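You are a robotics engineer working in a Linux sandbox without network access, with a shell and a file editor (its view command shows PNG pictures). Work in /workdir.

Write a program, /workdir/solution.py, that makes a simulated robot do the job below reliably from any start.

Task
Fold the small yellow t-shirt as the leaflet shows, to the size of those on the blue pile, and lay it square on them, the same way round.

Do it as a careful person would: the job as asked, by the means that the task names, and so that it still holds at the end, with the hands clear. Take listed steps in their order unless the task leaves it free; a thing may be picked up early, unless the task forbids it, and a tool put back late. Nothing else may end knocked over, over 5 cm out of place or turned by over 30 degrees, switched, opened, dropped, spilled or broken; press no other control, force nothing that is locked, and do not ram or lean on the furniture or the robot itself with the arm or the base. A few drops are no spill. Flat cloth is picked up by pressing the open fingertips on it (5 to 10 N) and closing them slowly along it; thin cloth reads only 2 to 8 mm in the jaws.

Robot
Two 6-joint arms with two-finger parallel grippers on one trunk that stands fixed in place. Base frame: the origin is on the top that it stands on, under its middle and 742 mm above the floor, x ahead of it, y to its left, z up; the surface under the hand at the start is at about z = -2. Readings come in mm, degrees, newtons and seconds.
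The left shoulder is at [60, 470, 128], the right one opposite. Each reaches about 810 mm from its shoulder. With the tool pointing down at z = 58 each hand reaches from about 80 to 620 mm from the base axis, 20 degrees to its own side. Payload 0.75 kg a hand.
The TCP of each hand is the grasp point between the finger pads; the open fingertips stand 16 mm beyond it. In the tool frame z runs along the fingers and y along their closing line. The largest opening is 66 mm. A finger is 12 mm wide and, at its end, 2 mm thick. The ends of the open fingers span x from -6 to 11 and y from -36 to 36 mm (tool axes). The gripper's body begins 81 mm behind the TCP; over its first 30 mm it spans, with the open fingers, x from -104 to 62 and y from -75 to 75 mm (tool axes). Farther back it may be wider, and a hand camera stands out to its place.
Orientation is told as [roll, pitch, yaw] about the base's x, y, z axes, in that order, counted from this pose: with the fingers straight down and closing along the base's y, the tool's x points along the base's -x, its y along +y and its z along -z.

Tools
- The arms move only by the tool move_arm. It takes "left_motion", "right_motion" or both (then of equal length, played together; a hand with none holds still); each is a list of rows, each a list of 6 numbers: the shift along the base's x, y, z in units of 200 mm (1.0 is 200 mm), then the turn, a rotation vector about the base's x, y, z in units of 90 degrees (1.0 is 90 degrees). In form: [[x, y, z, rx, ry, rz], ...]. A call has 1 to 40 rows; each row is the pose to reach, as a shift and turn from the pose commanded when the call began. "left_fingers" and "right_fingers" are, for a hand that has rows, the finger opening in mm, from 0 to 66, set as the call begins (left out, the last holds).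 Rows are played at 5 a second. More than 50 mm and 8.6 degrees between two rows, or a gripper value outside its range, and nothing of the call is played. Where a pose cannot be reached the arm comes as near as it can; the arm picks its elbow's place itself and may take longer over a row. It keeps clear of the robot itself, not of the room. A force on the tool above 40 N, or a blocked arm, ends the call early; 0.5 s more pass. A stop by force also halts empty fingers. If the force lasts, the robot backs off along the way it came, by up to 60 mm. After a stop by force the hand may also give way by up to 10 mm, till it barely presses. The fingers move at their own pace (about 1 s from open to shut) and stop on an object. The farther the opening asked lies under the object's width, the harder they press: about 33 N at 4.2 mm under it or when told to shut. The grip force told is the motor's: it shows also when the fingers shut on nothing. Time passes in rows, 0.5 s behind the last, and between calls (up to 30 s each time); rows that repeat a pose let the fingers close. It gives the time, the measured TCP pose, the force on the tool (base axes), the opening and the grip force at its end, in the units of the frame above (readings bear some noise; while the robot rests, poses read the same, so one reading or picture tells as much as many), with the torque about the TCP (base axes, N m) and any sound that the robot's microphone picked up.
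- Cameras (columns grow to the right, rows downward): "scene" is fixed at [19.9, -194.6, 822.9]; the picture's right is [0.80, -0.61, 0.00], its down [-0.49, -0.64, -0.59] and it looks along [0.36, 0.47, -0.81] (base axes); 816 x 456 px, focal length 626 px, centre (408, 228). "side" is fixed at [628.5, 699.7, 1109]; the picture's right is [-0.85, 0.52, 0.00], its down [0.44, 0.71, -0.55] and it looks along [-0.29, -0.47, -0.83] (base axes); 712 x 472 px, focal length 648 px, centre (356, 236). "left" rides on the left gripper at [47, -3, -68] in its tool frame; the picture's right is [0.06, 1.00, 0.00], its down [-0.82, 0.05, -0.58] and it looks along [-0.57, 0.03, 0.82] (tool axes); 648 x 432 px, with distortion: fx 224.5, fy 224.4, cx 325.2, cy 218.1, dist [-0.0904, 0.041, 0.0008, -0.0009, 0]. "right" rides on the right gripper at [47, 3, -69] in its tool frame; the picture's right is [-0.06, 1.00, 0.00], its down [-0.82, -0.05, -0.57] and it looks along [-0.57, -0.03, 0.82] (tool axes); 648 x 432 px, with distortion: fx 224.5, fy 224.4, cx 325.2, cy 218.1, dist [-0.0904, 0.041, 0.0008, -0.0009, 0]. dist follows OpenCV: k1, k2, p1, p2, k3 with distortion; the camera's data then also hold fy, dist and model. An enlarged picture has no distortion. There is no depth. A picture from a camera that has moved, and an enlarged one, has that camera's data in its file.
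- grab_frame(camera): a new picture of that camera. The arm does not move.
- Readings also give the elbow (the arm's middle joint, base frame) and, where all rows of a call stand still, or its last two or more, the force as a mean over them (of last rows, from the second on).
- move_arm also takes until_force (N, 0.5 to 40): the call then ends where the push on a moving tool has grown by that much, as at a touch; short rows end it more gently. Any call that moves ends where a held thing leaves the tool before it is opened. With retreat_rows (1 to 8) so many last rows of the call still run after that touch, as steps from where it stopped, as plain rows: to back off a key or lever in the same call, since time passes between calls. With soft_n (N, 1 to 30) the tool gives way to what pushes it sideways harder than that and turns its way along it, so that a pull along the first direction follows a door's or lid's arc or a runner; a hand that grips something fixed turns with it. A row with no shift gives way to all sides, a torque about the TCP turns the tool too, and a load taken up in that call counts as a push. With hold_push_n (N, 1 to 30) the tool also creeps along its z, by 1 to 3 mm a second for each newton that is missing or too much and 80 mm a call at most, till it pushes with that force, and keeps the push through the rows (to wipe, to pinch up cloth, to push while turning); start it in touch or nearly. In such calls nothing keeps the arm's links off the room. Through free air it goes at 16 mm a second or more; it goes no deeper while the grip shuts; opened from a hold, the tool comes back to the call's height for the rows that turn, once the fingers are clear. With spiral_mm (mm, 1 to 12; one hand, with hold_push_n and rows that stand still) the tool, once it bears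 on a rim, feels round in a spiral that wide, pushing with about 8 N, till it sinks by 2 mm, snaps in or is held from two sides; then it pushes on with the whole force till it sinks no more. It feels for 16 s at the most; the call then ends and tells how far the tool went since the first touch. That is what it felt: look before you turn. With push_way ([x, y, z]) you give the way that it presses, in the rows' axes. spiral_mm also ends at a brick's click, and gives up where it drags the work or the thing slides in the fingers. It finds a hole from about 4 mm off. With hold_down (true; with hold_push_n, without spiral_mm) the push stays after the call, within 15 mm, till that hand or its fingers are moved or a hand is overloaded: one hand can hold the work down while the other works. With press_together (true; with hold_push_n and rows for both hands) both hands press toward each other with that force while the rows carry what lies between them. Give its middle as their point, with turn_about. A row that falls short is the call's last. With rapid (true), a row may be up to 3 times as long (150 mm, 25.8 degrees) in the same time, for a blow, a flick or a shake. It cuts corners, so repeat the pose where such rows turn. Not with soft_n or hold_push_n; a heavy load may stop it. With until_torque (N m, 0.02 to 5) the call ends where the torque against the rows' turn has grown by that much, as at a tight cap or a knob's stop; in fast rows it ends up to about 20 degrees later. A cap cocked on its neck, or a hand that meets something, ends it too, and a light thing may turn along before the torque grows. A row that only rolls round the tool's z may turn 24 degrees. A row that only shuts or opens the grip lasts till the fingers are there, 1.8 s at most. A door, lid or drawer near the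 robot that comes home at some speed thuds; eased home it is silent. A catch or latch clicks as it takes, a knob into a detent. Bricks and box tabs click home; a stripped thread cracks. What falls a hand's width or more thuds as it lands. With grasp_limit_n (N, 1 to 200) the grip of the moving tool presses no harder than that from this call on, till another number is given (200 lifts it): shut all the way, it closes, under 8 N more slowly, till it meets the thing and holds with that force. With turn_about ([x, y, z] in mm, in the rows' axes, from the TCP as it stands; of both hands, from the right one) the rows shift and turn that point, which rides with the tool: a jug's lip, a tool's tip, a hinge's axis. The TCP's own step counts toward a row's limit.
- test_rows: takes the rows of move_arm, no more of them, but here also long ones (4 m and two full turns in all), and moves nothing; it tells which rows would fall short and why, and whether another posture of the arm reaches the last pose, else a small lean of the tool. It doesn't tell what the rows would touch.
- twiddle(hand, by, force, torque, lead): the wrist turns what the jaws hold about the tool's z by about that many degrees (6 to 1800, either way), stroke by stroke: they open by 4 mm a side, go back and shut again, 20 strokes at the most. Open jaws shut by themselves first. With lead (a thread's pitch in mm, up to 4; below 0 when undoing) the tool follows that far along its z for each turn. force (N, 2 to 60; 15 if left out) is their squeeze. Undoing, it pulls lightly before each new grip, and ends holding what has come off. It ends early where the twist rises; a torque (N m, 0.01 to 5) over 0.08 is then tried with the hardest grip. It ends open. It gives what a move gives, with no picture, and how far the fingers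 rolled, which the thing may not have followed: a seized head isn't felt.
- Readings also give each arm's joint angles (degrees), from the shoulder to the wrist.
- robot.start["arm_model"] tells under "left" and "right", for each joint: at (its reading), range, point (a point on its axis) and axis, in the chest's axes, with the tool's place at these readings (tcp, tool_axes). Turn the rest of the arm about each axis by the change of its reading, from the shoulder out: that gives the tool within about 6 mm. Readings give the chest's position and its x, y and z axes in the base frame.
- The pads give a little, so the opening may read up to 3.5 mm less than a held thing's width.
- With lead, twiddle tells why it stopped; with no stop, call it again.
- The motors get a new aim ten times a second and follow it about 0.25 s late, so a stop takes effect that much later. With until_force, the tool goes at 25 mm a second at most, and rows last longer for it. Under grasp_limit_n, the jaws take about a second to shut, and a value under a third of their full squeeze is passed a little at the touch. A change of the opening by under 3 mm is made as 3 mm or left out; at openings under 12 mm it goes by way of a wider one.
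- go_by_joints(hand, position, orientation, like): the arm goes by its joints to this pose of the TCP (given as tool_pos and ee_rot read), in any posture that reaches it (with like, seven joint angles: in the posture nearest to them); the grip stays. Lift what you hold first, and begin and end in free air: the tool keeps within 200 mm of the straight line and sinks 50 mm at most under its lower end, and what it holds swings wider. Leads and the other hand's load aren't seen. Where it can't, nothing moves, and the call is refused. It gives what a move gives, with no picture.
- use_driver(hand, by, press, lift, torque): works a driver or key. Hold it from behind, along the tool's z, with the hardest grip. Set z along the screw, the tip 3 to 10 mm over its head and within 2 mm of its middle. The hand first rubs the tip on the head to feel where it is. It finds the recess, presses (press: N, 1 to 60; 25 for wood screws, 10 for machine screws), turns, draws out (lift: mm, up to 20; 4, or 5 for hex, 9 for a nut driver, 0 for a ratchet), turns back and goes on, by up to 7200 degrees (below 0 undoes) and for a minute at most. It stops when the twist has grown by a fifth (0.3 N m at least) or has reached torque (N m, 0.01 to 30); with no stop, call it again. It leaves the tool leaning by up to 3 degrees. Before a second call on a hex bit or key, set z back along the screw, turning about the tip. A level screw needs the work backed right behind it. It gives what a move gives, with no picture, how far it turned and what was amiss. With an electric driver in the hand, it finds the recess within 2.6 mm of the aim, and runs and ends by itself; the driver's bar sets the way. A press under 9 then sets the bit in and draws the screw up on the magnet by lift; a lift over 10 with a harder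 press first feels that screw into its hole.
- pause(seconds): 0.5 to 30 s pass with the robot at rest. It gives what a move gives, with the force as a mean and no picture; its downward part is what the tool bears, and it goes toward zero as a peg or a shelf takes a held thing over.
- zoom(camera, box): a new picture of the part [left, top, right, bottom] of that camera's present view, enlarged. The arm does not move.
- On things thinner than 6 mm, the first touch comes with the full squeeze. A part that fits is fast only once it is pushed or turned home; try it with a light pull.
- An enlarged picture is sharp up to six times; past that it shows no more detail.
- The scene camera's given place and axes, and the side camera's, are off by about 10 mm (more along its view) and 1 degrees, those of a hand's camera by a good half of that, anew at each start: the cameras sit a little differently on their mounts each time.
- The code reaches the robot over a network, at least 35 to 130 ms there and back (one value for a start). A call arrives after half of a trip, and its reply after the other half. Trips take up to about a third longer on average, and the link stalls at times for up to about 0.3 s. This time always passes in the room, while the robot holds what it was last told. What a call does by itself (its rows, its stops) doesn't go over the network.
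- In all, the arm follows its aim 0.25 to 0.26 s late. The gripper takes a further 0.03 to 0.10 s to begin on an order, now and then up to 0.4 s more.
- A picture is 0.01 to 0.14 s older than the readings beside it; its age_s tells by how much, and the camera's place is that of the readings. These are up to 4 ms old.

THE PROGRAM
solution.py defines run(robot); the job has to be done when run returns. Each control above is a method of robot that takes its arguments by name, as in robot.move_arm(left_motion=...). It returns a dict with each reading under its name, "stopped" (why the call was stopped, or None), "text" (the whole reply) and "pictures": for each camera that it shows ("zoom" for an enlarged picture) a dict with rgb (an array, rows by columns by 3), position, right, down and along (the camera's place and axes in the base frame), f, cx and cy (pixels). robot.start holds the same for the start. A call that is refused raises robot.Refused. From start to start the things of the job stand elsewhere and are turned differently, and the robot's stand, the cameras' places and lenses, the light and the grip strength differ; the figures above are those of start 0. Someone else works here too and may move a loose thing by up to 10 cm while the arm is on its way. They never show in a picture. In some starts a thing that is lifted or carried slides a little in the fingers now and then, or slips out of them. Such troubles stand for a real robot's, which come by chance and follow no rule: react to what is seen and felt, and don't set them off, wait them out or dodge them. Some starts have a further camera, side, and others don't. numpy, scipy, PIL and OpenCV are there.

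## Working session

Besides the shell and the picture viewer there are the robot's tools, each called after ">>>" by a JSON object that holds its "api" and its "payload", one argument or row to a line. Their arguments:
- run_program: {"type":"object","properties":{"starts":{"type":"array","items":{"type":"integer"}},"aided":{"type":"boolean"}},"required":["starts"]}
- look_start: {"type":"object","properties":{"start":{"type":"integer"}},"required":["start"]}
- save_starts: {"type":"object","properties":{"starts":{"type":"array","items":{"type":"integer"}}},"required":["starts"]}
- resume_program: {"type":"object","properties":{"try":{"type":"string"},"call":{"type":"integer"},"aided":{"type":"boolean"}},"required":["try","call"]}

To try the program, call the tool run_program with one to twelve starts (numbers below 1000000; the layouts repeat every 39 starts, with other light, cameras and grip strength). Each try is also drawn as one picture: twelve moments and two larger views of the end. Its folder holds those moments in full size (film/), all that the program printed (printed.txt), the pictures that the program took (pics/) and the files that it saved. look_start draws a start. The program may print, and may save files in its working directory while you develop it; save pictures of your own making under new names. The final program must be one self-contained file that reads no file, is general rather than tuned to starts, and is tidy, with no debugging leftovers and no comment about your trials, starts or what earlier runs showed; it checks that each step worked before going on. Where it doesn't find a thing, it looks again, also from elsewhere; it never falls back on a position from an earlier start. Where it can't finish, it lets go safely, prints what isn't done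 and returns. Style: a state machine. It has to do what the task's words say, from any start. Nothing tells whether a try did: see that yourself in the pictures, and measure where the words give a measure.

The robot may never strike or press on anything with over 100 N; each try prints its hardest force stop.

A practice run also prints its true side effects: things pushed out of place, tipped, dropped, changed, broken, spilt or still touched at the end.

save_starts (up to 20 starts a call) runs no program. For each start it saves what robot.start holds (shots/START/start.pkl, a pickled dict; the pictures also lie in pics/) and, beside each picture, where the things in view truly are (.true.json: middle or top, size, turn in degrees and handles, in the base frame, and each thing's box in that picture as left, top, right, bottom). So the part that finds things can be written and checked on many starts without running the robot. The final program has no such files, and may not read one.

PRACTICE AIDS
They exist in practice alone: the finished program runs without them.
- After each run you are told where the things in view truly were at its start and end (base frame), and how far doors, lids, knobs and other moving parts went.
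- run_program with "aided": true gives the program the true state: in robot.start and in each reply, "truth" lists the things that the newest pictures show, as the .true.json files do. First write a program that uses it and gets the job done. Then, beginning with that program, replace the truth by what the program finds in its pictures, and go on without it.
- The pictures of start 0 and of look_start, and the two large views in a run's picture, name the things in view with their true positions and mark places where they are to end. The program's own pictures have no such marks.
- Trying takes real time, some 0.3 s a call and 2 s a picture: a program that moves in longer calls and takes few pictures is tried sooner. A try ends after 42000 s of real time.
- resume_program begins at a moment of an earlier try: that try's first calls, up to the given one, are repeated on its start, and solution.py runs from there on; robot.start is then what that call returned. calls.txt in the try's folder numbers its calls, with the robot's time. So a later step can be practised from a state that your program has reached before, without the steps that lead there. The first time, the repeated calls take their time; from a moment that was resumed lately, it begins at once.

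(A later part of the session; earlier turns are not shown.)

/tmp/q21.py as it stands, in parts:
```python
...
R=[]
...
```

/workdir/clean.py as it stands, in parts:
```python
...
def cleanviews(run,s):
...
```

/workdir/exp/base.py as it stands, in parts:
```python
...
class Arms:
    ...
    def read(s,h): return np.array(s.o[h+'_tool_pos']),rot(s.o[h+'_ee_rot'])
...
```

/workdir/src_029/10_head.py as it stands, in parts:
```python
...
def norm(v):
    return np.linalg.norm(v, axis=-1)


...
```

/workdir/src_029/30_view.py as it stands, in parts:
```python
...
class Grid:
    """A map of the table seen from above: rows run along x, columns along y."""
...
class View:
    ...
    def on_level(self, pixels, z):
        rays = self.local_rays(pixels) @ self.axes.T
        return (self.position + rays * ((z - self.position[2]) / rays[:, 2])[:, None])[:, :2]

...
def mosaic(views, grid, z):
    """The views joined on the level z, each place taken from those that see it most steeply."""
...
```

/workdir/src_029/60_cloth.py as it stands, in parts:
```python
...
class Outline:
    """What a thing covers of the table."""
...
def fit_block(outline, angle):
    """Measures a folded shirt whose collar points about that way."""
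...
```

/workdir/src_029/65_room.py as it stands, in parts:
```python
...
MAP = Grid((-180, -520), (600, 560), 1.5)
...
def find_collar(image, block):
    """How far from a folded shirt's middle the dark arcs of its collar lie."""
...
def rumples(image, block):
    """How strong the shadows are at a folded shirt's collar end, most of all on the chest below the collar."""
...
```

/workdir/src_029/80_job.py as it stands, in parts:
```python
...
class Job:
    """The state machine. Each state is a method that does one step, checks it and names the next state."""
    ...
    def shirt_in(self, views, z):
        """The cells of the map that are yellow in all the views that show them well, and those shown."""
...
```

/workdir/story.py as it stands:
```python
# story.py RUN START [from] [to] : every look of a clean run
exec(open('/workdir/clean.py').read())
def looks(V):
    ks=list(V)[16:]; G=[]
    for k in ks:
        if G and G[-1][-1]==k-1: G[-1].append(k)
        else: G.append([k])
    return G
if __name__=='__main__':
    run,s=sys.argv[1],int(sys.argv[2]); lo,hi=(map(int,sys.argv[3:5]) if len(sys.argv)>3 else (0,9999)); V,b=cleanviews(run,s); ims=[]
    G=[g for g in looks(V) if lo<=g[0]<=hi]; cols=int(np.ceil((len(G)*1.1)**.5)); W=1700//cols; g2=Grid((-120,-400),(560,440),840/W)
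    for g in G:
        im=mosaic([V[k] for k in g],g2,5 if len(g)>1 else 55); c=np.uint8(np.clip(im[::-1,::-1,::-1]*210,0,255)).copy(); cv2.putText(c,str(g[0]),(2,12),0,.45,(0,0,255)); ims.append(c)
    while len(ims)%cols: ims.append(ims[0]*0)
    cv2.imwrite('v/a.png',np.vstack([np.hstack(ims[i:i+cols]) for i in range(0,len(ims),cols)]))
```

View /workdir/v/a.png

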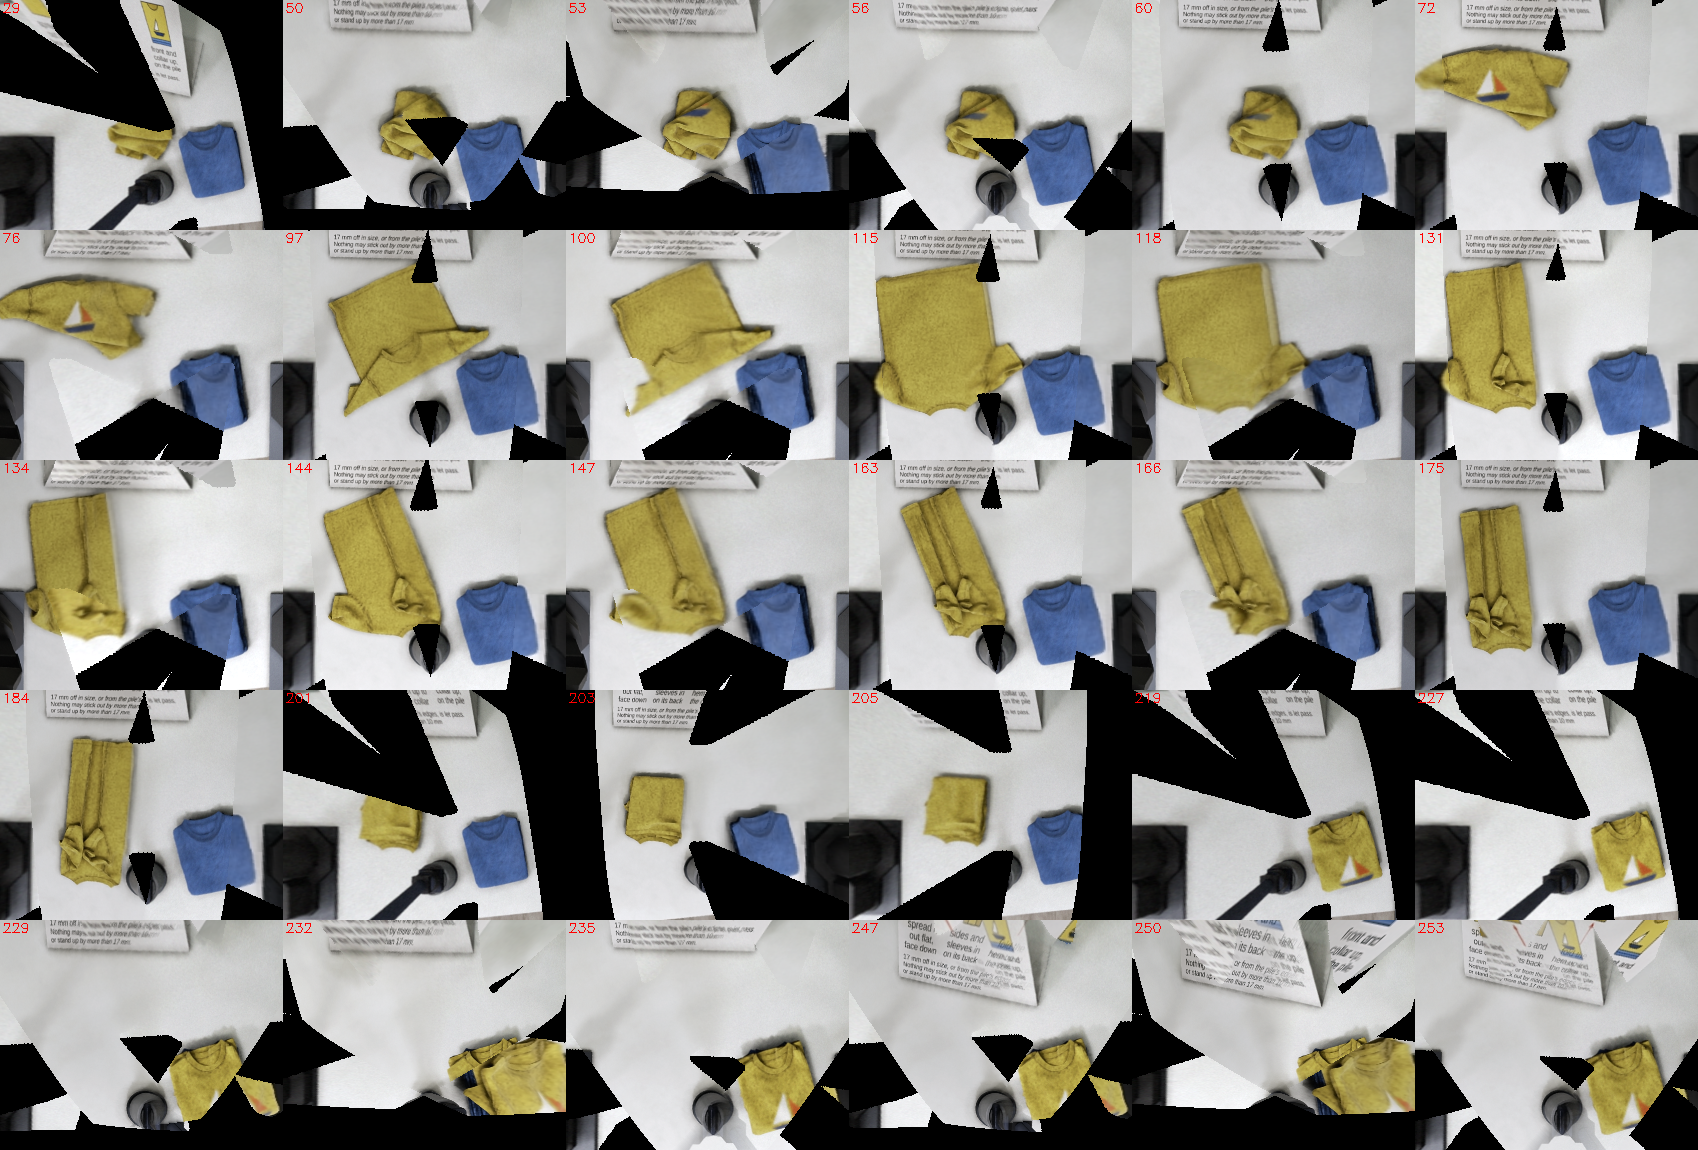

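```bash
cd /workdir && cat > story2.py <<'EOF'
# story2.py RUN START [from to] : close crops round the shirt, first looks only
exec(open('/workdir/story.py').read().split("if __name__")[0])
run,s=sys.argv[1],int(sys.argv[2]); lo,hi=(map(int,sys.argv[3:5]) if len(sys.argv)>3 else (0,9999)); V,b=cleanviews(run,s); ims=[]
G=[g for g in looks(V) if lo<=g[0]<=hi]; R=[]
for g in G:
    vs=[V[k] for k in g]; z=5 if len(g)>1 else 57
    if len(g)>1:
        t=vs[0].on_level(np.array([[325,120.]]),0)[0]; t2=vs[1].on_level(np.array([[325,120.]]),0)[0]
        if vs[0].position[2]<400 or abs(t[1]-t2[1])>550: continue
    m=Job.shirt_in(_J,vs,z)[0]
    if m.sum()<500: continue
    c=Outline(MAP,m); mid=(c.points.min(0)+c.points.max(0))/2
    if len(g)==1 and norm(mid-b['centre'][:2])>90: continue
    R.append((g,vs,z,c,mid))
cols=int(np.ceil((len(R)*1.3)**.5)); W=1750//cols
for g,vs,z,c,mid in R:
    r=np.ptp(c.points,axis=0).max()/2+30; g2=Grid(mid-r,mid+r+5,2*r/W)
    im=np.uint8(np.clip(mosaic(vs,g2,z)[:W,:W][::-1,::-1,::-1]*210,0,255)).copy(); t='%d %dk'%(g[0],c.area/1000)
    if c.area<50000:
        try:
            k=fit_block(c,np.radians(b['yaw']+90)+np.pi*(len(g)>1)); t='%d %dx%d b%d'%(g[0],*k[1:4])
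            if len(g)==1: I=mosaic(vs,MAP,z); cv2.putText(im,'c%d r%d'%(find_collar(I,k),1000*rumples(I,k)),(2,W-4),0,.45,(0,0,255))
        except Exception: pass
    cv2.putText(im,t,(2,12),0,.45,(0,0,255)); ims.append(im)
while len(ims)%cols: ims.append(ims[0]*0)
cv2.imwrite('v/a.png',np.vstack([np.hstack(ims[i:i+cols]) for i in range(0,len(ims),cols)]))
EOF
python3 story2.py 029 1646; cp v/a.png v/b.png; python3 story2.py 029 1647
```

```text
(no output)
```

View /workdir/v/b.png

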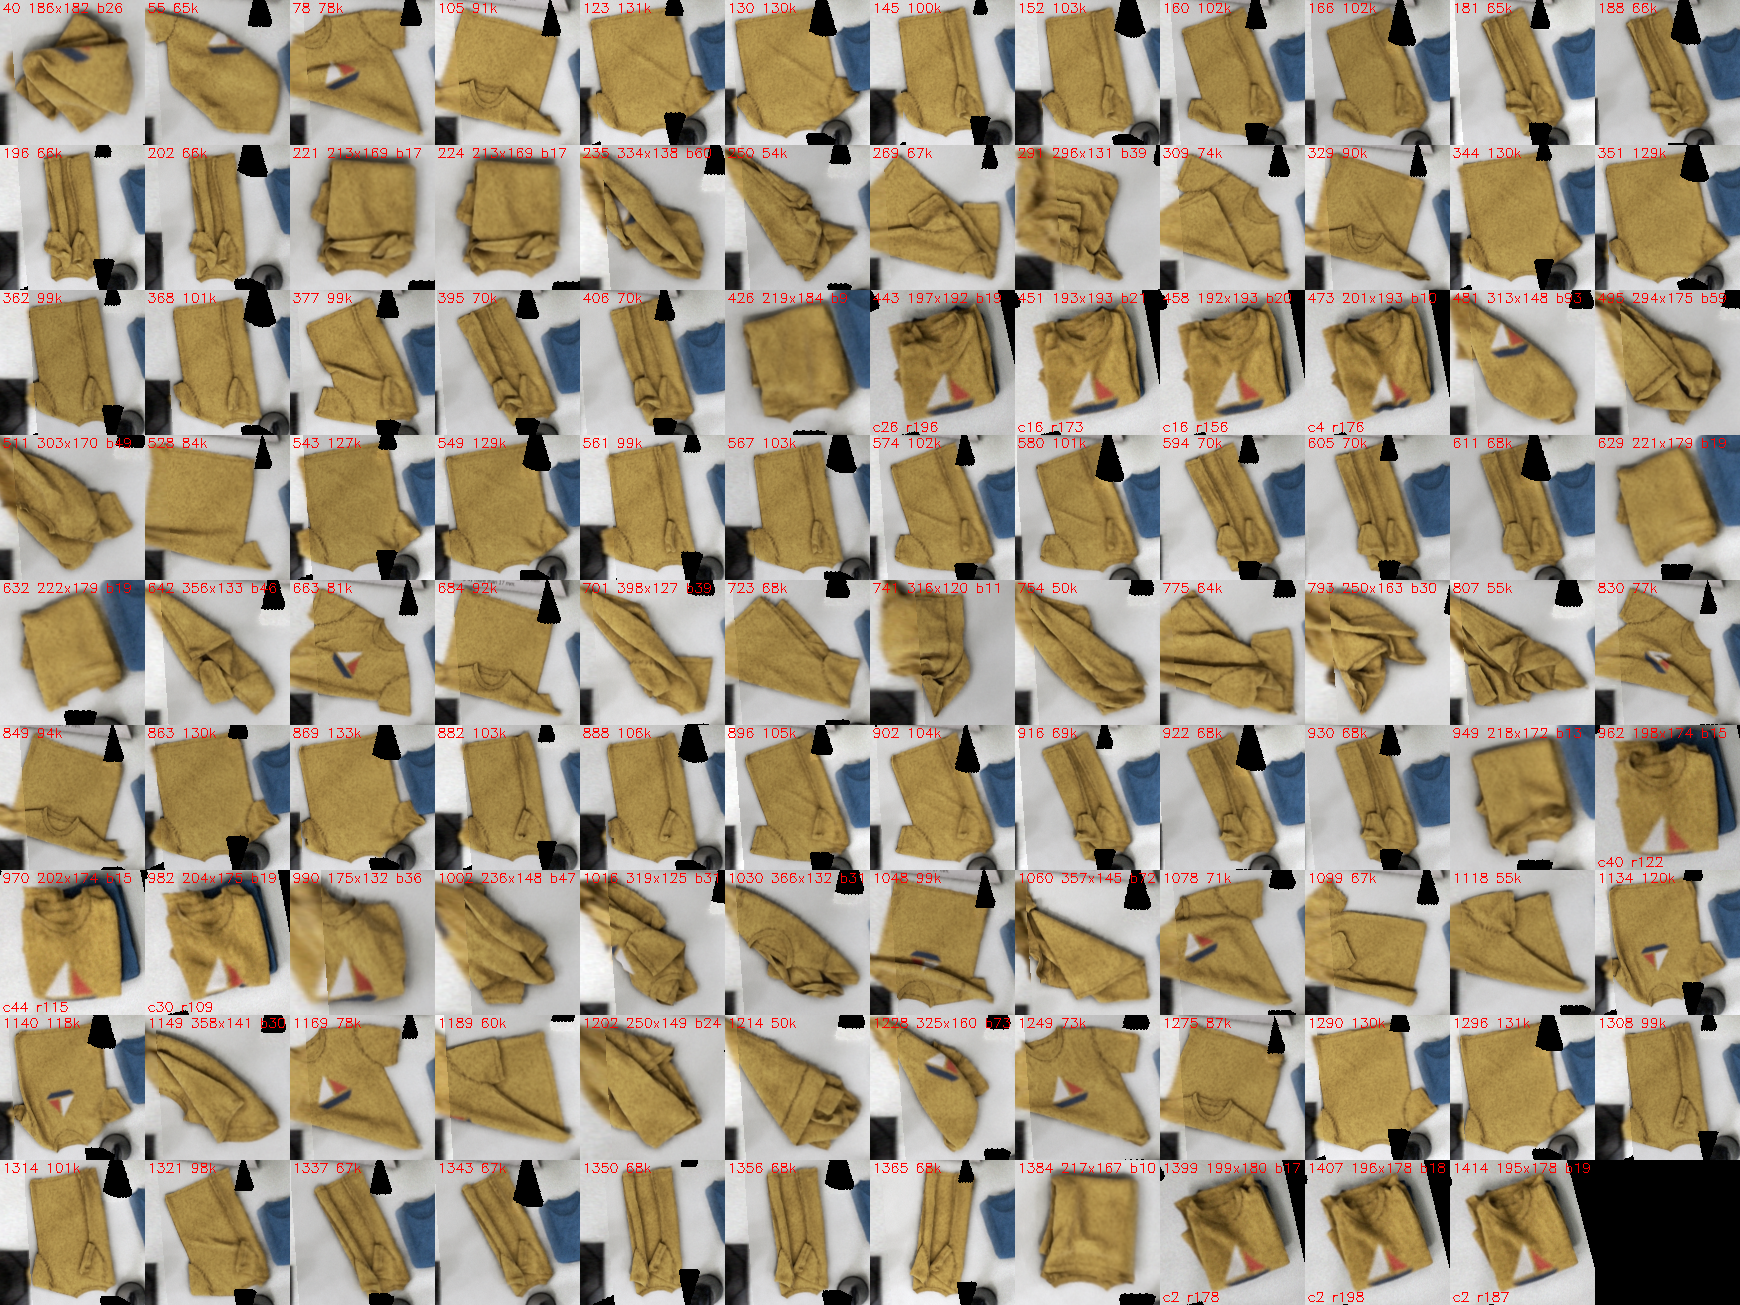

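View /workdir/v/a.png

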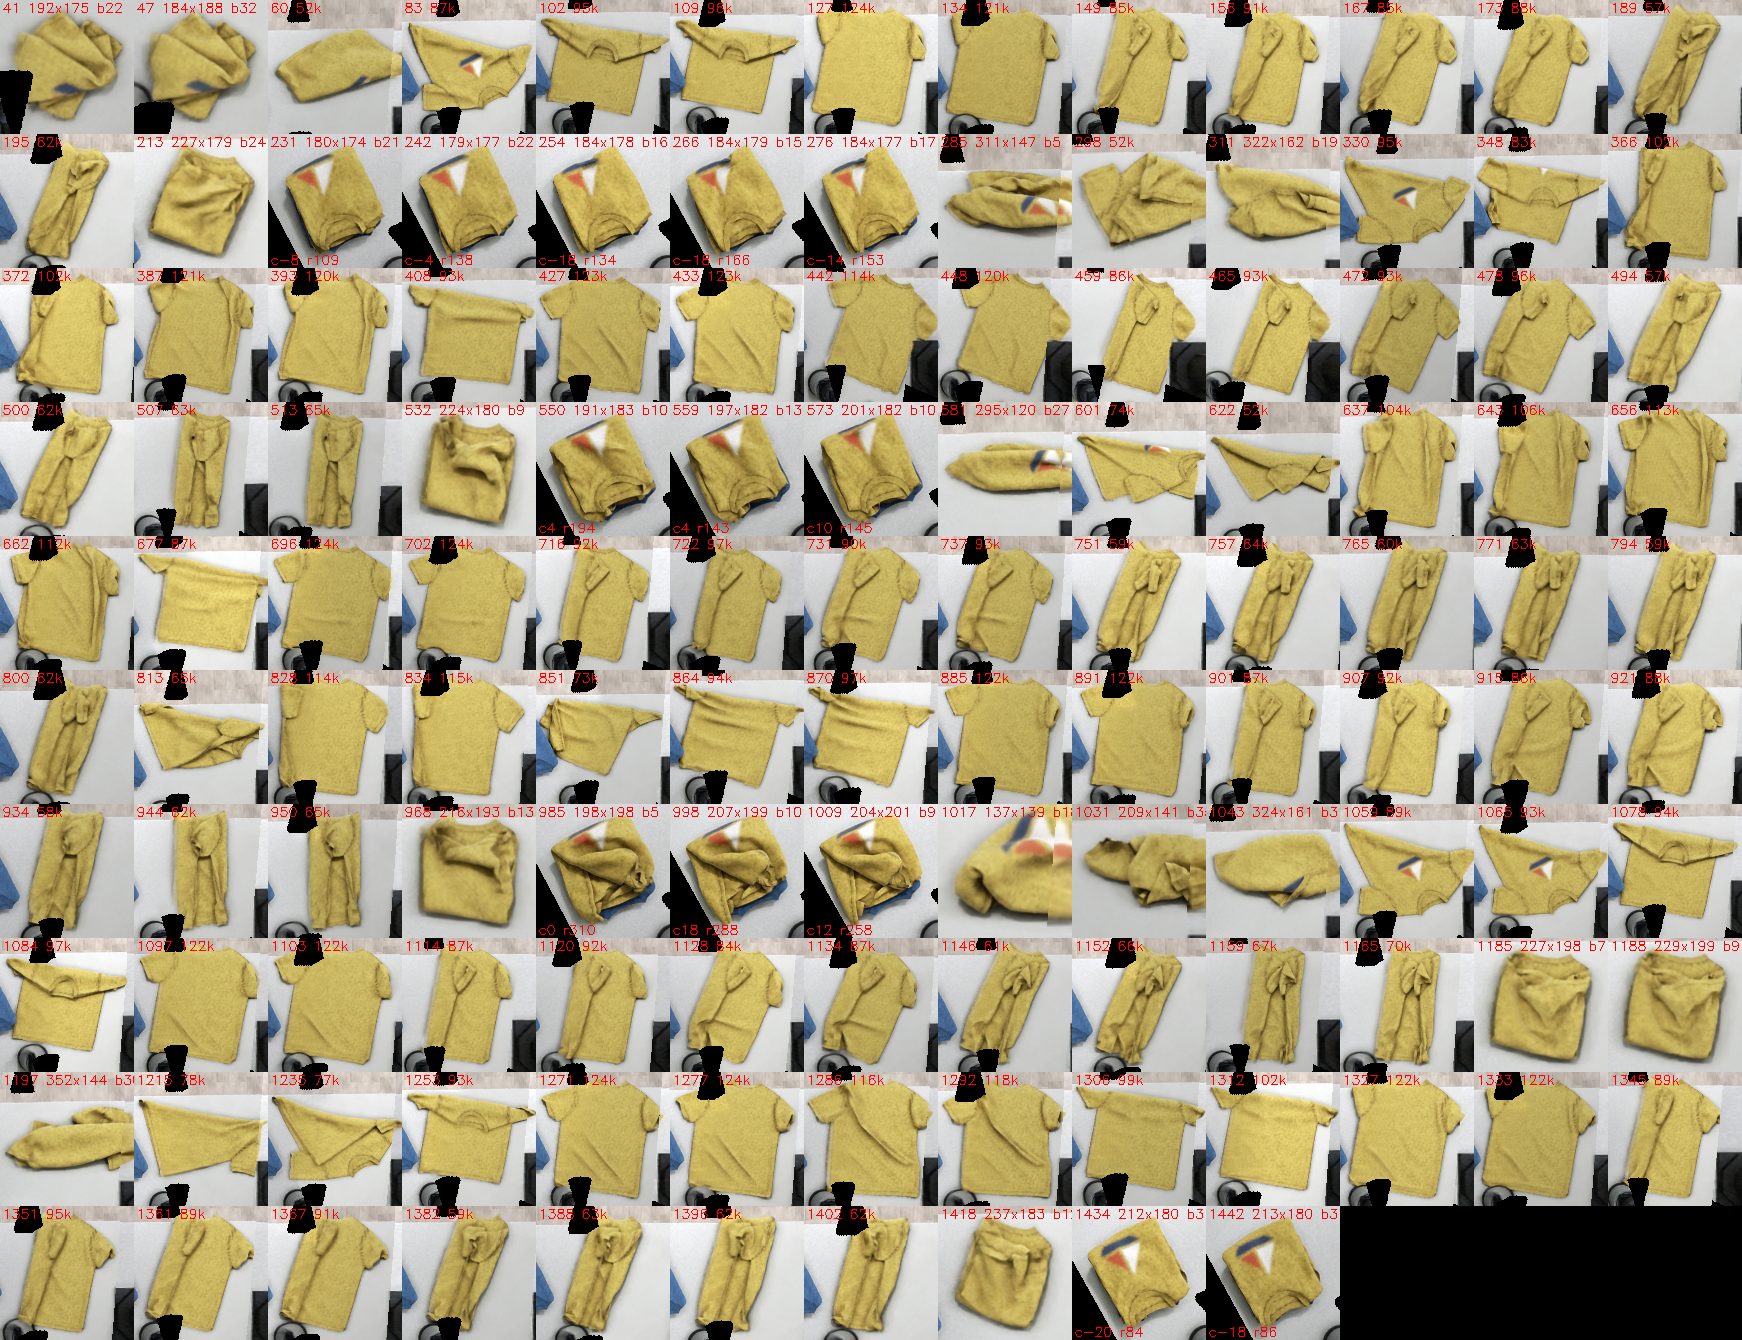

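```bash
cd /workdir && cat > close.py <<'EOF'
# close.py RUN COLS R start/n,n,... : crops (half width R) round the shirt's collar end or middle
exec(open('/workdir/story.py').read().split("if __name__")[0])
run,cols,r=sys.argv[1],int(sys.argv[2]),int(sys.argv[3]); W=1700//cols; ims=[]
for a in sys.argv[4:]:
    s,ns=a.split('/'); V,b=cleanviews(run,int(s)); G=looks(V)
    for n in ns.split(','):
        hem=n[-1]=='h'; n=int(n.strip('h'))
        g=min(G,key=lambda g:abs(g[0]-n)); vs=[V[k] for k in g]; z=8 if len(g)>1 else 57; c=Outline(MAP,Job.shirt_in(_J,vs,z)[0]); P=c.points
        if np.ptp(P[:,0])>2*r-30: P=P[P[:,0]<P[:,0].min()+2*r-60] if (b['yaw']<0)!=hem else P[P[:,0]>P[:,0].max()-2*r+60]
        mid=(P.min(0)+P.max(0))/2; g2=Grid(mid-r,mid+r+5,2*r/W)
        im=np.uint8(np.clip(mosaic(vs,g2,z)[:W,:W][::-1,::-1,::-1]*225,0,255)).copy(); cv2.putText(im,'%s/%d @%d,%d'%(s,g[0],*mid),(2,12),0,.45,(0,0,255)); ims.append(im)
while len(ims)%cols: ims.append(ims[0]*0)
cv2.imwrite('v/a.png',np.vstack([np.hstack(ims[i:i+cols]) for i in range(0,len(ims),cols)]))
EOF
python3 close.py 029 6 170 1646/160,181,221,377,395,426,574,594,629,896,916,949,1321,1337,1384 1645/144,163,203
```

```text
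(no output)
```

View /workdir/v/a.png

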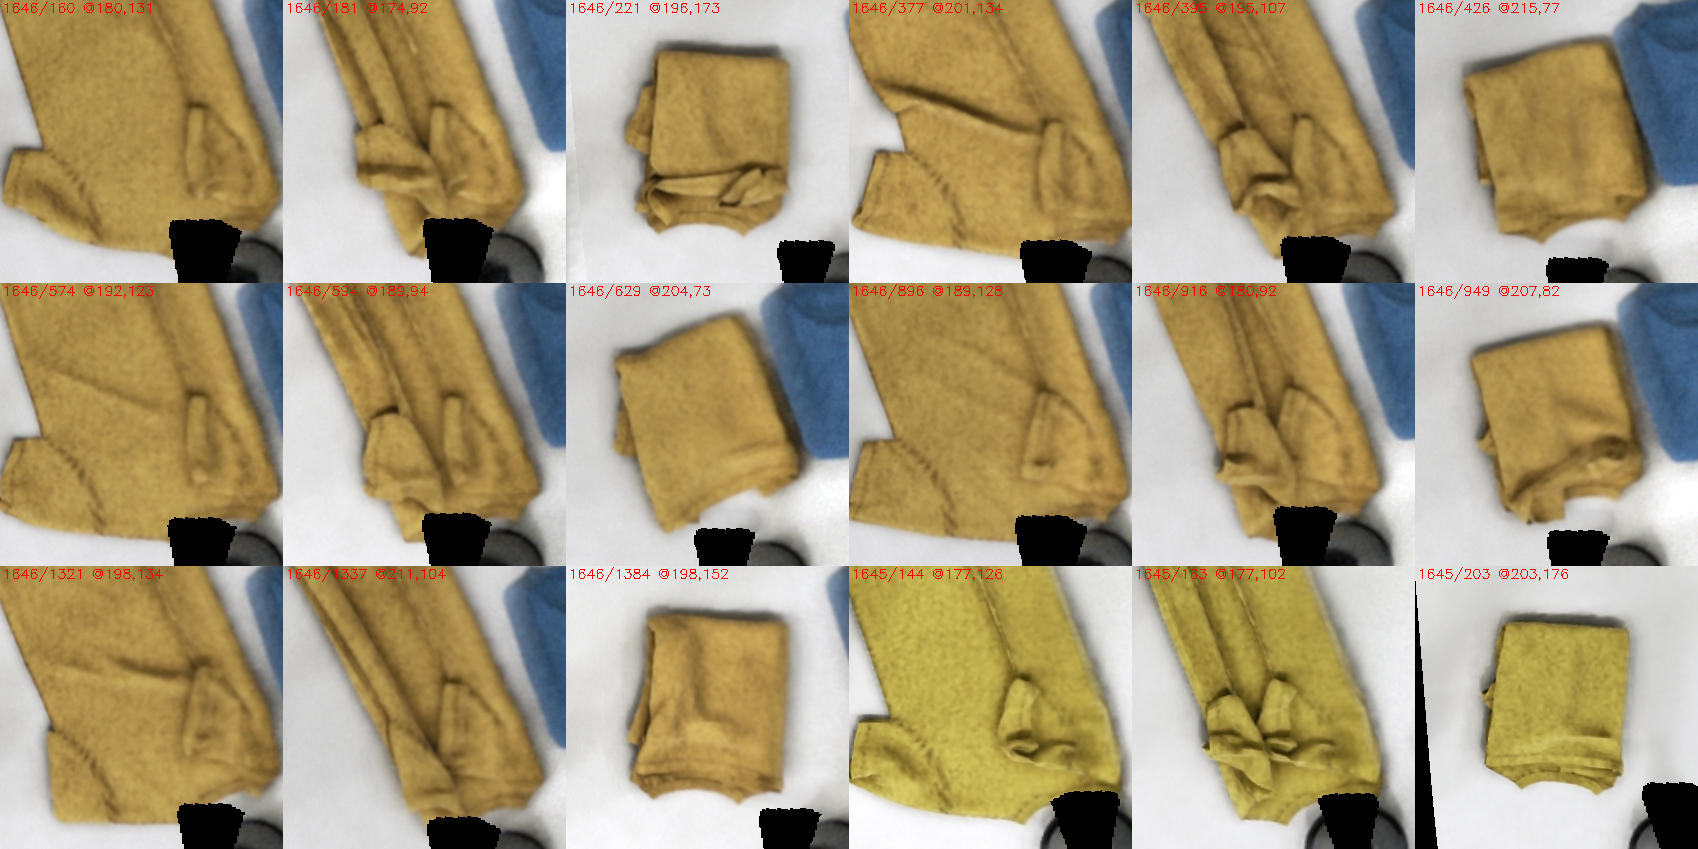

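```bash
cd /workdir && cat src/45_plan.py src/75_places.py; sed -n 40,80p chain.py
```

```text
# ---------------------------------------------------------------- planning the hands' ways

class Trouble(Exception):
    """A step did not go as planned."""


class NoWay(Trouble):
    """The arms cannot do this without leaving their reach or touching something."""


Box = namedtuple("Box", "middle axes half")
ROBOT_PARTS = [Box(np.array([0, 0, 40.0]), spin(2, angle), (57, 24, 50))
               for angle in np.arange(4) * np.pi / 4]
MAST = Box(np.array([-307, 0, 403.0]), spin(1, -0.29), (232, 36, 400))
ROBOT_PARTS += [MAST]
ROBOT_PARTS += [Box(np.array([0, 472 * side, 0]), np.eye(3), (160, 110, 18)) for side in (1, -1)]
ROBOT_PARTS += [Box(np.array([0, 472 * side, 0]), np.eye(3), (135, 88, 160)) for side in (1, -1)]
OFF_SHOULDER = np.array([147] * 2 + [122] * 4 + [109] * 8 + [0] * 5)

# A stop on a hand's way: the fingertips' place, the yaw wanted there (up to half turns), how much
# that yaw matters, whether both fingertips have to touch, the lean wanted (a level vector), and the
# slope of what they touch (a level vector, uphill).
Stop = namedtuple("Stop", "point yaw strict level lean slope", defaults=(1.0, False, (0.0, 0.0), (0.0, 0.0)))

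# The tool's attitudes to choose from: its turn from the yaw wanted, its cant about the jaws' closing
# line, and its pitch about the ridge of cloth between them.
TURNS, CANTS, PITCHES = DEG * np.array(list(itertools.product(
    range(0, 360, 15), (-95, -80, -66, -54, -44, -36, -28, -20, -10, 0, 10, 20, 28, 36, 44, 54, 66, 80, 95),
    (-75, -51, -34, -17, 0, 17, 34, 51, 75)))).T
ATTITUDES = spin(2, TURNS) @ spin(0, PITCHES) @ spin(1, -CANTS) @ FINGERS_DOWN


def box_distance(box, points):
    outside = abs((points - box.middle) @ box.axes) - box.half
    return norm(np.maximum(outside, 0)) + np.minimum(outside.max(-1), 0)


def elbow_in(q):
    """How far the elbow is from sticking out over the robot's side, where the room is not seen."""
    return 0.2 + np.sin(q[..., 1]) * abs(np.sin(q[..., 0]))


def joint_room(q):
    """How far the joints are from their limits, and the wrist from the swivel's axis, over which the arm flips."""
    off_axis = np.sin(q[..., 1]) + np.sin(q[..., 1] + q[..., 2]) - 0.2
    return np.minimum.reduce([np.minimum(q - JOINT_LOW, JOINT_HIGH - q).min(-1), elbow_in(q), off_axis])


def tucked(q):
    """These joints with the upper arm leaning back no farther than keeps the elbow in."""
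    less = max(0.0, -np.arcsin(0.19 / max(0.19, abs(np.sin(q[0])))) - q[1])
    return np.maximum(q + less * np.array([0, 1, -1, 0, 0, 0]), JOINT_LOW)


def crowding(gap):
    return np.maximum(0, 1 - gap / 22) ** 2 + 50 * (gap < 2)


def leaning_in(stop, other):
    """Hands that work close together point toward each other, to keep their bodies apart."""
    toward = (other.point - stop.point)[:2]
    return stop._replace(lean=stop.lean + 0.35 * unit(toward) * (norm(toward) < 190))


class Planner:
    """Chooses the tools' axes along the fingertips' ways, clear of the room and of each other."""

    def __init__(self):
        self.table, self.things, self.swivel_offset = 0.0, {}, dict.fromkeys(HANDS, 0.0)

    def mast_as_read(self, hand):
        """The robot keeps clear of its mast by the joints' readings, which may put the mast farther ahead."""
        return MAST._replace(middle=MAST.middle + [max(0.0, SHOULDER[hand][1] * self.swivel_offset[hand]), 0, 0])

    def clearance(self, hand, balls):
        balls, radii = balls[..., :-4, :], RADII[:-4]
        soft = balls[..., 2] - self.table + 8
        hard = norm(balls - SHOULDER[hand]) - OFF_SHOULDER
        low, high = balls.reshape(-1, 3).min(0), balls.reshape(-1, 3).max(0)
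        parts = [self.mast_as_read(hand) if box is MAST else box for box in ROBOT_PARTS]
        for name, box in [*enumerate(parts), *self.things.items()]:
            if box_distance(box, (low + high) / 2) > norm(high - low) / 2 + 70:
                continue
            if name == "pile":
                soft = np.minimum(soft, box_distance(box, balls))
            else:
                hard = np.minimum(hard, box_distance(box, balls))
        soft[..., :2] += 25
        return (np.minimum(soft, hard) - radii).min(-1)

    def choices(self, hand, stop, opening, most=220):
        """The joints, balls, costs and twists of the best postures at a stop."""
        axes = turn(at_height(-normal(stop.slope), 0.0)) @ spin(2, stop.yaw) @ ATTITUDES
        q = inverse(hand, stop.point, axes)
        room = joint_room(q)
        if stop.level:
            above = inverse(hand, stop.point + 50 * UP, axes)
            usable = (PITCHES == 0) & (abs(CANTS) < 45 * DEG) & (abs(above - q).max(-1) < 0.8)
            room = np.where(usable, np.minimum(room, joint_room(above)), -1)
        ridge = heading(stop.yaw + TURNS)
        cost = (stop.strict * (wrap(2 * TURNS) / 2) ** 2 + 0.6 * (CANTS - stop.lean @ ridge) ** 2
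                + 0.6 * np.clip(stop.strict, 1, 3) * (PITCHES - stop.lean @ normal(ridge)) ** 2
                + np.maximum(0, 1 - room / 0.12) ** 2 + 0.03 * q[:, 3] ** 2)
        best = np.flatnonzero(room > 0)
        best = best[np.argsort(cost[best])[:4 * most]]
        if len(best) == 0:
            raise NoWay("out of the %s hand's reach" % hand)
        balls = body(hand, q[best], opening)
        gap = self.clearance(hand, balls)
        cost = cost[best] + crowding(gap) + 100 * stop.level * (gap < -2)
        kept = np.argsort(cost)[:most]
        twist = 0.6 * min(stop.strict, 3) * CANTS + 12 * (np.cos(TURNS + 0.01) < 0)
        return q[best[kept]], balls[kept], cost[kept], twist[best[kept]]

    @staticmethod
    def cheapest(choices, others, start):
        """The cost, joints and balls of the smoothest cheap chain through the choices."""
        total, before, trail = np.zeros(1), None if start is None else start[None], []
        for k, (q, balls, cost, twist) in enumerate(choices):
            if others is not None:
                gap = gap_between(balls, others[k])
                cost = cost + crowding(gap) + 8 * np.clip(1 - gap / 18, 0, 0.7) ** 2
            change = total[None] + (0 if before is None else ((q[:, None] - before) ** 2).sum(-1) ** 1.5)
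            if k:
                change = change + abs(twist[:, None] - choices[k - 1][3])
            trail.append(np.broadcast_to(change.argmin(1), len(q)))
            total, before = cost + change.min(1), q
        picks = [total.argmin()]
        for back in trail[:0:-1]:
            picks.insert(0, back[picks[0]])
        return total.min(), *(np.array([c[part][k] for c, k in zip(choices, picks)]) for part in (0, 1))

    def plan(self, ways, starts, standing, opening=40.0):
        """Joint paths through the stops of one or both hands, and their cost for each stop.

        starts holds the joints of hands that go on from where they are; standing those of a hand at rest.
        """
        if len(ways) == 2:
            ways = {hand: [leaning_in(*pair) for pair in zip(way, ways[OTHER[hand]])] for hand, way in ways.items()}
        choices = {hand: [self.choices(hand, stop, opening) for stop in way] for hand, way in ways.items()}
        best = (np.inf, None)
        for first in ways:
            second, count = OTHER[first], len(ways[first])
            others = [body(second, standing[second], OPEN)] * count if second in standing else None
            paths, costs = {}, {}
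            for hand in [first, second, first] if second in ways else [first]:
                costs[hand], paths[hand], others = self.cheapest(choices[hand], others, starts.get(hand))
            best = min(best, (sum(costs.values()), paths), key=lambda found: found[0])
        if best[0] > 50 + count or count > 1 and self.gaps(
                {**{hand: np.array([q] * count) for hand, q in standing.items()}, **best[1]}, opening, 0).min() < -9:
            raise NoWay("no room for the hands")
        return best[1], best[0] / count

    def gaps(self, paths, opening, sag):
        """The least gaps along the paths: between the arms, and between each arm and the room."""
        balls = {hand: body(hand, np.linspace(path[:-1], path[1:], 10), opening) for hand, path in paths.items()}
        return np.array([gap_between(*balls.values()).min()]
                        + [self.clearance(hand, balls[hand] - sag * UP).min() for hand in HANDS])

    def free_way(self, start, end):
        """Joint paths for both hands from start to end on which they touch nothing."""
        def gaps(paths):
            elbows = [elbow_in(np.linspace(path[:-1], path[1:], 6)).min() for path in paths.values()]
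            return np.r_[self.gaps(paths, OPEN, 25), 35 + UPPER_ARM * np.array(elbows)]

        def raised(q):
            return tucked(np.r_[q[0], max(q[1] - 0.35, -1.0), q[2:]])

        def drawn_in(q):
            return tucked(np.r_[q[0], -0.6, 1.7, q[3:]])

        def swung_ahead(q):
            return raised(np.r_[0.6 * q[0], q[1:]])

        def detours(a, b):
            if a is b:
                return [[a] * 4]
            return [np.linspace(a, b, 4), [a, raised(a), raised(b), b], [a, a, a, b], [a, b, b, b],
                    [a, drawn_in(a), drawn_in(b), b], [a, swung_ahead(a), swung_ahead(b), b]]

        wanted = np.minimum(14, np.minimum(*(gaps({hand: np.array([q[hand]] * 2) for hand in HANDS})
                                             for q in (start, end))) - 3)
        options = sorted(itertools.product(*(enumerate(detours(start[hand], end[hand])) for hand in HANDS)),
                         key=lambda pair: pair[0][0] + pair[1][0])
        chance = np.random.default_rng(0)
        for scatter, pair in itertools.product(np.linspace(0, 0.4, 12), options):
            paths = {hand: np.array(path) for hand, (_, path) in zip(HANDS, pair)}
            for hand, path in paths.items():
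                if scatter and start[hand] is not end[hand]:
                    via = path[1:3] + chance.normal(0, scatter, (2, 6))
                    path[1:3] = np.where(joint_room(via)[:, None] > 0, via, path[1:3])
            if (gaps(paths) >= wanted).all():
                return paths
        raise NoWay("no free way")


# ---------------------------------------------------------------- where there is room for the shirt

# A place for the shirt: the frame at the middle of the edge that the hands hold, pointing into the
# cloth, the sign of v on the left hand's side, and how awkward the place is.
Place = namedtuple("Place", "frame left cost")

# What a step needs of the table, in the shirt's frame: points that have to lie free, points that had
# better lie free, pairs of points that the two hands pinch at once, how far from a shoulder the two may
# be, the hands' room around them, how far ahead of the robot's mast they have to be, and pairs of
# points where the hands let go.
Need = namedtuple("Need", "body loose pairs far room ahead ends", defaults=((610, 610), 36, 20, ()))
ROOM = Grid((-200, -700), (700, 700), 4.0)


def covering(half, side=None):
    """Points on and within this half of a rim, on one side or on both."""
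    rim = along_polyline([(half[0][0], 0), *half, (half[-1][0], 0)], 25)
    points = np.concatenate([rim, *(rim[::2] * [1, share] for share in (0.15, 0.45, 0.72))])
    return points * [1, side] if side else both_sides(points)


def need_of_side(side, other_folded):
    body = np.r_[covering(HALF_BODY, side), covering(HALF_STRIP if other_folded else HALF_BODY, -side)]
    sleeve = along_polyline(SLEEVE, 25) * [1, side]
    if other_folded:
        return Need(body, sleeve, [np.array([(28, 147), (335, 225)]) * [1, side]], (580, 665))
    return Need(body, both_sides(sleeve), [np.array([(28, 147), (335, 200)]) * [1, side]])


NEED_OF_HEM = Need(covering(HALF_STRIP), HALF_STRIP, [both_sides((9, 64))],
                   room=42, ahead=30, ends=[both_sides((380, 68))])
NEED_OF_PACKET = Need(covering(np.maximum(HALF_STRIP, [205, 0])), HALF_STRIP[1:], [both_sides((400, 64))],
                      room=70, ahead=105)


def free_room(boxes, table):
    """For each cell of the room's map, how far it is from where the boxes stand on the table."""
    points = at_height(ROOM.xy, table + 6)
    distance = np.minimum.reduce([box_distance(box, points) for box in boxes])
    return np.maximum(distance, 0) - ROOM.cell * ndimage.distance_transform_edt(distance <= 0)


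def short_of(margin, field, points):
    """By how much the room falls short of the margin at the worst point of each set."""
    cells = np.clip((points - ROOM.low) / ROOM.cell + 0.5, 0, np.subtract(ROOM.shape, 1)).astype(int)
    return np.maximum(0, margin - field[cells[..., 0], cells[..., 1]].min(-1))


def stretch(pairs, near, far):
    """How far pairs of points, for the left and the right hand, lie outside this range from the shoulders."""
    reach = norm(pairs - [SHOULDER[hand][:2] for hand in HANDS])
    return np.maximum.reduce([0 * reach, near - reach, (reach - far) / 2, 3 * (reach - far) - 225]).sum(-1)


class Places:
    """Weighs the ways in which the shirt could lie on the table."""

    def __init__(self, planner, far_edge):
        plates = [box for box in ROBOT_PARTS if box.half[2] < 20]
        self.robot = np.minimum(free_room([box for box in ROBOT_PARTS if box.half[2] >= 20], planner.table),
                                ROOM.xy[..., 0] + 80)
        self.leaflet, self.pile = (free_room([planner.things[name]], planner.table) for name in ("leaflet", "pile"))
        self.hard = np.minimum(self.robot, self.leaflet)
        self.tall = np.minimum(self.hard, self.pile)
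        self.edge = -far_edge.local(ROOM.xy)[..., 0]
        self.low = np.minimum(free_room(plates, planner.table), self.edge)

    def awkward(self, need, origins, angle):
        """How badly the need is met with the shirt's frame at each of these origins."""
        body, loose, *pairs = (origins[:, None] + Frame((0, 0), angle).place(points)
                               for points in (need.body, need.loose, *need.pairs))
        cost = ((short_of(15, self.robot, body) / 14) ** 2 + (short_of(18, self.leaflet, body) / 14) ** 2
                + (short_of(20, self.pile, body) / 11) ** 2 + (short_of(10, self.tall, loose) / 25) ** 2
                + (short_of(0, self.low, body) / 50) ** 2)
        for pair in pairs:
            cost += ((short_of(30, self.tall, pair) / 12) ** 2 + (short_of(need.room, self.hard, pair) / 12) ** 2
                     + (short_of(35, self.low, pair) / 20) ** 2 + (short_of(need.ahead, ROOM.xy[..., 0], pair) / 20) ** 2
                     + (np.minimum(*(stretch(pair[:, ::k], 240, need.far[::k]) for k in (1, -1))) / 28) ** 2)
        for pair in (origins[:, None] + Frame((0, 0), angle).place(points) for points in need.ends):
            cost += ((np.minimum(stretch(pair, 230, 620), stretch(pair[:, ::-1], 230, 620)) / 28) ** 2
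                     + (short_of(need.ahead, ROOM.xy[..., 0], pair) / 30) ** 2)
        return cost

    def best(self, need, held, track, track_room, angles):
        """Places from good to bad to lay the shirt at, holding it high at one point and low along a track."""
        places, origins = [], Grid((0, -280), (530, 290), 12.0).xy.reshape(-1, 2)
        for angle in angles * DEG:
            turned, cost = Frame((0, 0), angle), self.awkward(need, origins, angle)
            for left in [left for left in (1, -1) if left * turned.across[1] > -0.01]:
                high, *lows = (origins[:, None] + turned.place(both_sides(point)[::left]) for point in (held, *track))
                passed = [origins[:, None] + turned.place(both_sides(point)[::left]) for point in np.linspace(held, track[0], 7)]
                total = (cost + 0.5 * turned.across[0] ** 2 + (origins[:, 1] / 700) ** 2
                         + (short_of(65, self.edge, origins[:, None]) / 6) ** 2
                         + (stretch(np.array(passed), 145, np.inf).max(0) / 5) ** 2
                         + (stretch(high, 220, 620) / 35) ** 2 + np.max([
                             (stretch(low, 185, 680) / 12) ** 2 + (short_of(35, self.low, low) / 20) ** 2
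                             + (short_of(30, self.tall, low) / 14) ** 2 + (short_of(track_room, self.hard, low) / 8) ** 2
                             for low in lows], 0))
                places.append(Place(Frame(origins[total.argmin()], angle), left, total.min()))
        return sorted(places, key=lambda place: place.cost)

    def for_rope(self):
        body = covering([(-100, 235), (0, 270), (100, 235)])
        return self.best(Need(body, body[:1], [both_sides((u, 235)) for u in (-40, 40)]),
                         (0, 0), [(0, 235)], 36, np.arange(0, 360, 7.5))

    def for_spread(self, collar_far):
        """The free edge comes to lie on the side where the hem is wanted, with some room for the yoke."""
        loose = both_sides([(0, 255), (65, 210), (-45, 150), (-65, 100), (-85, 50), (-85, 0)])
        return self.best(Need(covering([(-15, 180), (310, 165)]), loose, [both_sides((265, 148))]),
                         (300, 235), [(5, 235), (45, 235), (85, 235)], 70, np.arange(-45, 46, 5) + 180 * collar_far)

    def for_flat(self, collar_far, pile_left):
        need = need_of_side(1 if collar_far == pile_left else -1, False)
        return self.best(need._replace(pairs=[*need.pairs, both_sides((8, 145))]), (SHIRT_LENGTH, 145), [(8, 145)], 0,
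                         np.arange(-30, 31, 5) + 180 * (not collar_far))

    def better(self, frame, need, worth):
        """Frames from good to bad to draw the shirt to for the next step, as far as that gains what it is worth."""
        shifts = Grid((-160, -240), (161, 241), 8.0).xy.reshape(-1, 2)
        middle, cloth = need.body.mean(0), np.r_[need.body, need.loose]
        rubbing = short_of(8, self.tall, frame.place(cloth))
        goals, limit = [], self.awkward(need, frame.origin[None], frame.angle)[0] - worth
        for twist in np.arange(-30, 31, 5) * DEG:
            turned = Frame(frame.place(middle), frame.angle + twist)
            half_way = shifts[:, None] / 2 + Frame(turned.origin, frame.angle + twist / 2).place(cloth - middle)
            origins = turned.place(-middle) + shifts
            cost = (self.awkward(need, origins, turned.angle) + norm(shifts) / 200 + abs(twist)
                    + (np.maximum(0, abs(twist) - norm(shifts) / 300) / 0.08) ** 2
                    + (max(0, abs(turned.along[1]) - 0.45) / 0.15) ** 2
                    + (np.maximum(0, short_of(8, self.tall, half_way) - rubbing) / 8) ** 2)
            while cost.min() < min(limit, 60):
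                goals.append((cost.min(), Frame(origins[cost.argmin()], turned.angle)))
                cost[norm(shifts - shifts[cost.argmin()]) < 20] = np.inf
        return [goal for _, goal in sorted(goals, key=lambda found: found[0])]
def one(n):
    global j
    global rng; rng=np.random.default_rng(n)
    if scene(n%39)[0] is None: return
    j=make(n%39); g=j.places['flat'][0].frame; j.hem=j.f=Frame(g.origin+rng.normal(0,6,2),g.angle+rng.normal(0,.03)); j.out='%.1f'%j.places['flat'][0].cost; t=time.time()
    try:
        j.shape=sym(HF); j.half={1:HF,-1:HF}; j.look(); j.hem=j.f; s=j.fold_side
        while s!=j.check_pile: s=s()
        pass
    except Trouble as e: j.out+=' !! %s %s'%(e,[f.name for f in tb.extract_tb(e.__traceback__)][1:])
    print(n,'%.0fs'%(time.time()-t),j.out,flush=True)
if _a:
    import multiprocessing as mp
    ns=list(range(39)) if _a==['all'] else list(map(int,_a)); k=int(__import__('os').fork()>0)
    for n in ns[k::2]: one(n)
    if k: __import__('os').wait()
```

```bash
cd /workdir && nproc && time python3 chain.py all 2>&1 | cut -c1-220
```

```text
2
0 9s 4.5 r0,l0 >(467 155 196) r75,l0 >(426 163 175) r89,l89 >(501 136 175)
1 9s 0.4 r-15,l0 >(488 -8 181) r59,l0 >(464 86 166) r-89,l75 >(514 86 167)
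2 9s 0.7 l0,r0 >(69 24 -18) r0,l29 >(70 -12 -13) l-89,r-89 >(11 8 -13)
3 9s 1.7 r0,l0 >(471 131 195) r60,l0 >(444 150 178) r-89,l-89 >(526 151 178)
4 8s 1.1 r29,l0 >(496 31 182) r74,l0 >(452 101 170) r-89,l-89 >(510 102 172)
5 11s 0.4 r14,l0 >(489 43 179) r74,l0 >(452 84 170) r89,l89 >(517 85 168)
6 9s 0.4 l0,r0 >(492 6 182) r59,l0 >(464 130 173) r-89,l-89 >(515 123 171)
7 9s 2.2 r14,l0 >(459 159 197) r59,l0 >(438 178 181) r75,l-89 >(507 181 182)
8 9s 3.6 r0,l0 >(464 177 202) r59,l0 >(426 193 183) r-89,l-89 >(515 198 183)
9 7s 1.8 r29,l-14 >(69 -35 -23) r0,l60 l75,r-89 >(7 54 -24)
11 9s 0.2 l-29,r0 >(487 -25 181) r45,l0 >(478 98 167) r75,l-89 >(501 98 167)
10 10s 0.4 l29,r0 >(495 16 178) r59,l0 >(467 98 174) r74,l89 >(505 102 173)
13 8s 1.5 r-15,l0 >(495 30 182) r59,l0 r89,l89 >(529 30 181)
12 10s 1.1 r29,l0 >(492 15 179) r59,l0 >(454 85 168) r-89,l-89 >(516 85 169)
15 10s 1.5 r-15,l0 >(476 112 192) r59,l0 >(449 129 176) r89,l89 >(517 133 175)
14 10s 0.4 r14,l0 >(476 39 184) r75,l0 >(458 77 171) r-89,l-89 >(510 90 169)
17 9s 0.7 l0,r-14 >(63 18 0) r0,l30 >(66 -1 -1) l75,r-89 >(16 -13 0)
16 10s 0.7 l0,r0 >(78 9 -8) r0,l30 >(72 -8 -11) l89,r89 >(12 -7 -13)
19 9s 0.2 l-15,r0 >(493 -23 178) r60,l0 >(469 98 169) r-89,l-89 >(512 95 170)
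18 9s 1.0 r-30,l0 >(493 26 182) r74,l0 >(459 105 175) r74,l89 >(521 108 177)
21 10s 0.4 r0,l0 >(496 15 180) r60,l0 >(447 70 165) r-89,l-74 >(516 73 166)
20 10s 0.4 r14,l0 >(500 0 181) r59,l0 >(442 70 164) r-89,l-74 >(512 69 164)
23 11s 0.4 r14,l0 >(484 -22 176) r74,l0 >(460 98 167) r-89,l75 >(513 92 166)
22 11s 0.8 r15,l0 >(488 69 179) r74,l0 >(447 87 164) r89,l89 >(500 73 166)
25 10s 0.8 r14,l0 >(483 21 180) r59,l0 >(466 78 169) r89,l74 >(516 77 169)
26 11s 1.1 r29,l0 >(501 21 181) r59,l0 >(448 55 168) r-89,l-74 >(517 56 169)
27 10s 1.2 r-15,l0 >(487 54 181) r74,l0 >(452 97 170) r-89,l-89 >(502 94 168)
28 10s 0.8 l30,r0 >(484 65 186) r59,l0 >(459 103 171) r89,l89 >(506 108 171)
29 9s 0.8 l0,r-15 >(68 -20 -10) r0,l45 l-89,r-89 >(13 -12 -9)
30 11s 1.0 l-15,r0 >(491 -10 182) r45,l0 >(474 72 167) r-89,l-89 >(511 73 168)
31 10s 5.3 r29,l0 >(451 198 201) r59,l0 >(413 203 183) r89,l89 >(505 196 185)
32 10s 1.1 r29,l0 >(488 1 176) r59,l0 >(464 122 168) r89,l74 >(507 95 168)
33 10s 0.4 r14,l0 >(495 -28 182) r44,l0 >(449 47 160) r-89,l-74 >(507 42 159)
34 11s 1.8 l0,r0 >(62 -30 -20) r0,l59 >(72 -44 -15) l75,r-89 >(6 -19 -9)
35 10s 0.8 r-15,l0 >(498 25 181) r59,l0 >(449 94 172) r89,l89 >(516 91 169)
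36 9s 0.4 r0,l0 >(485 74 184) r74,l0 >(453 94 168) r-89,l-89 >(511 97 168)
37 9s 0.7 r45,l0 >(89 28 -21) r0,l-14 >(62 -19 -15) l-89,r-89 >(21 4 -13)
38 9s 1.0 r-14,l0 >(497 41 183) r60,l0 >(448 74 168) r-89,l-74 >(519 80 170)
real	4m3.818s
user	7m17.965s
sys	0m9.815s
```

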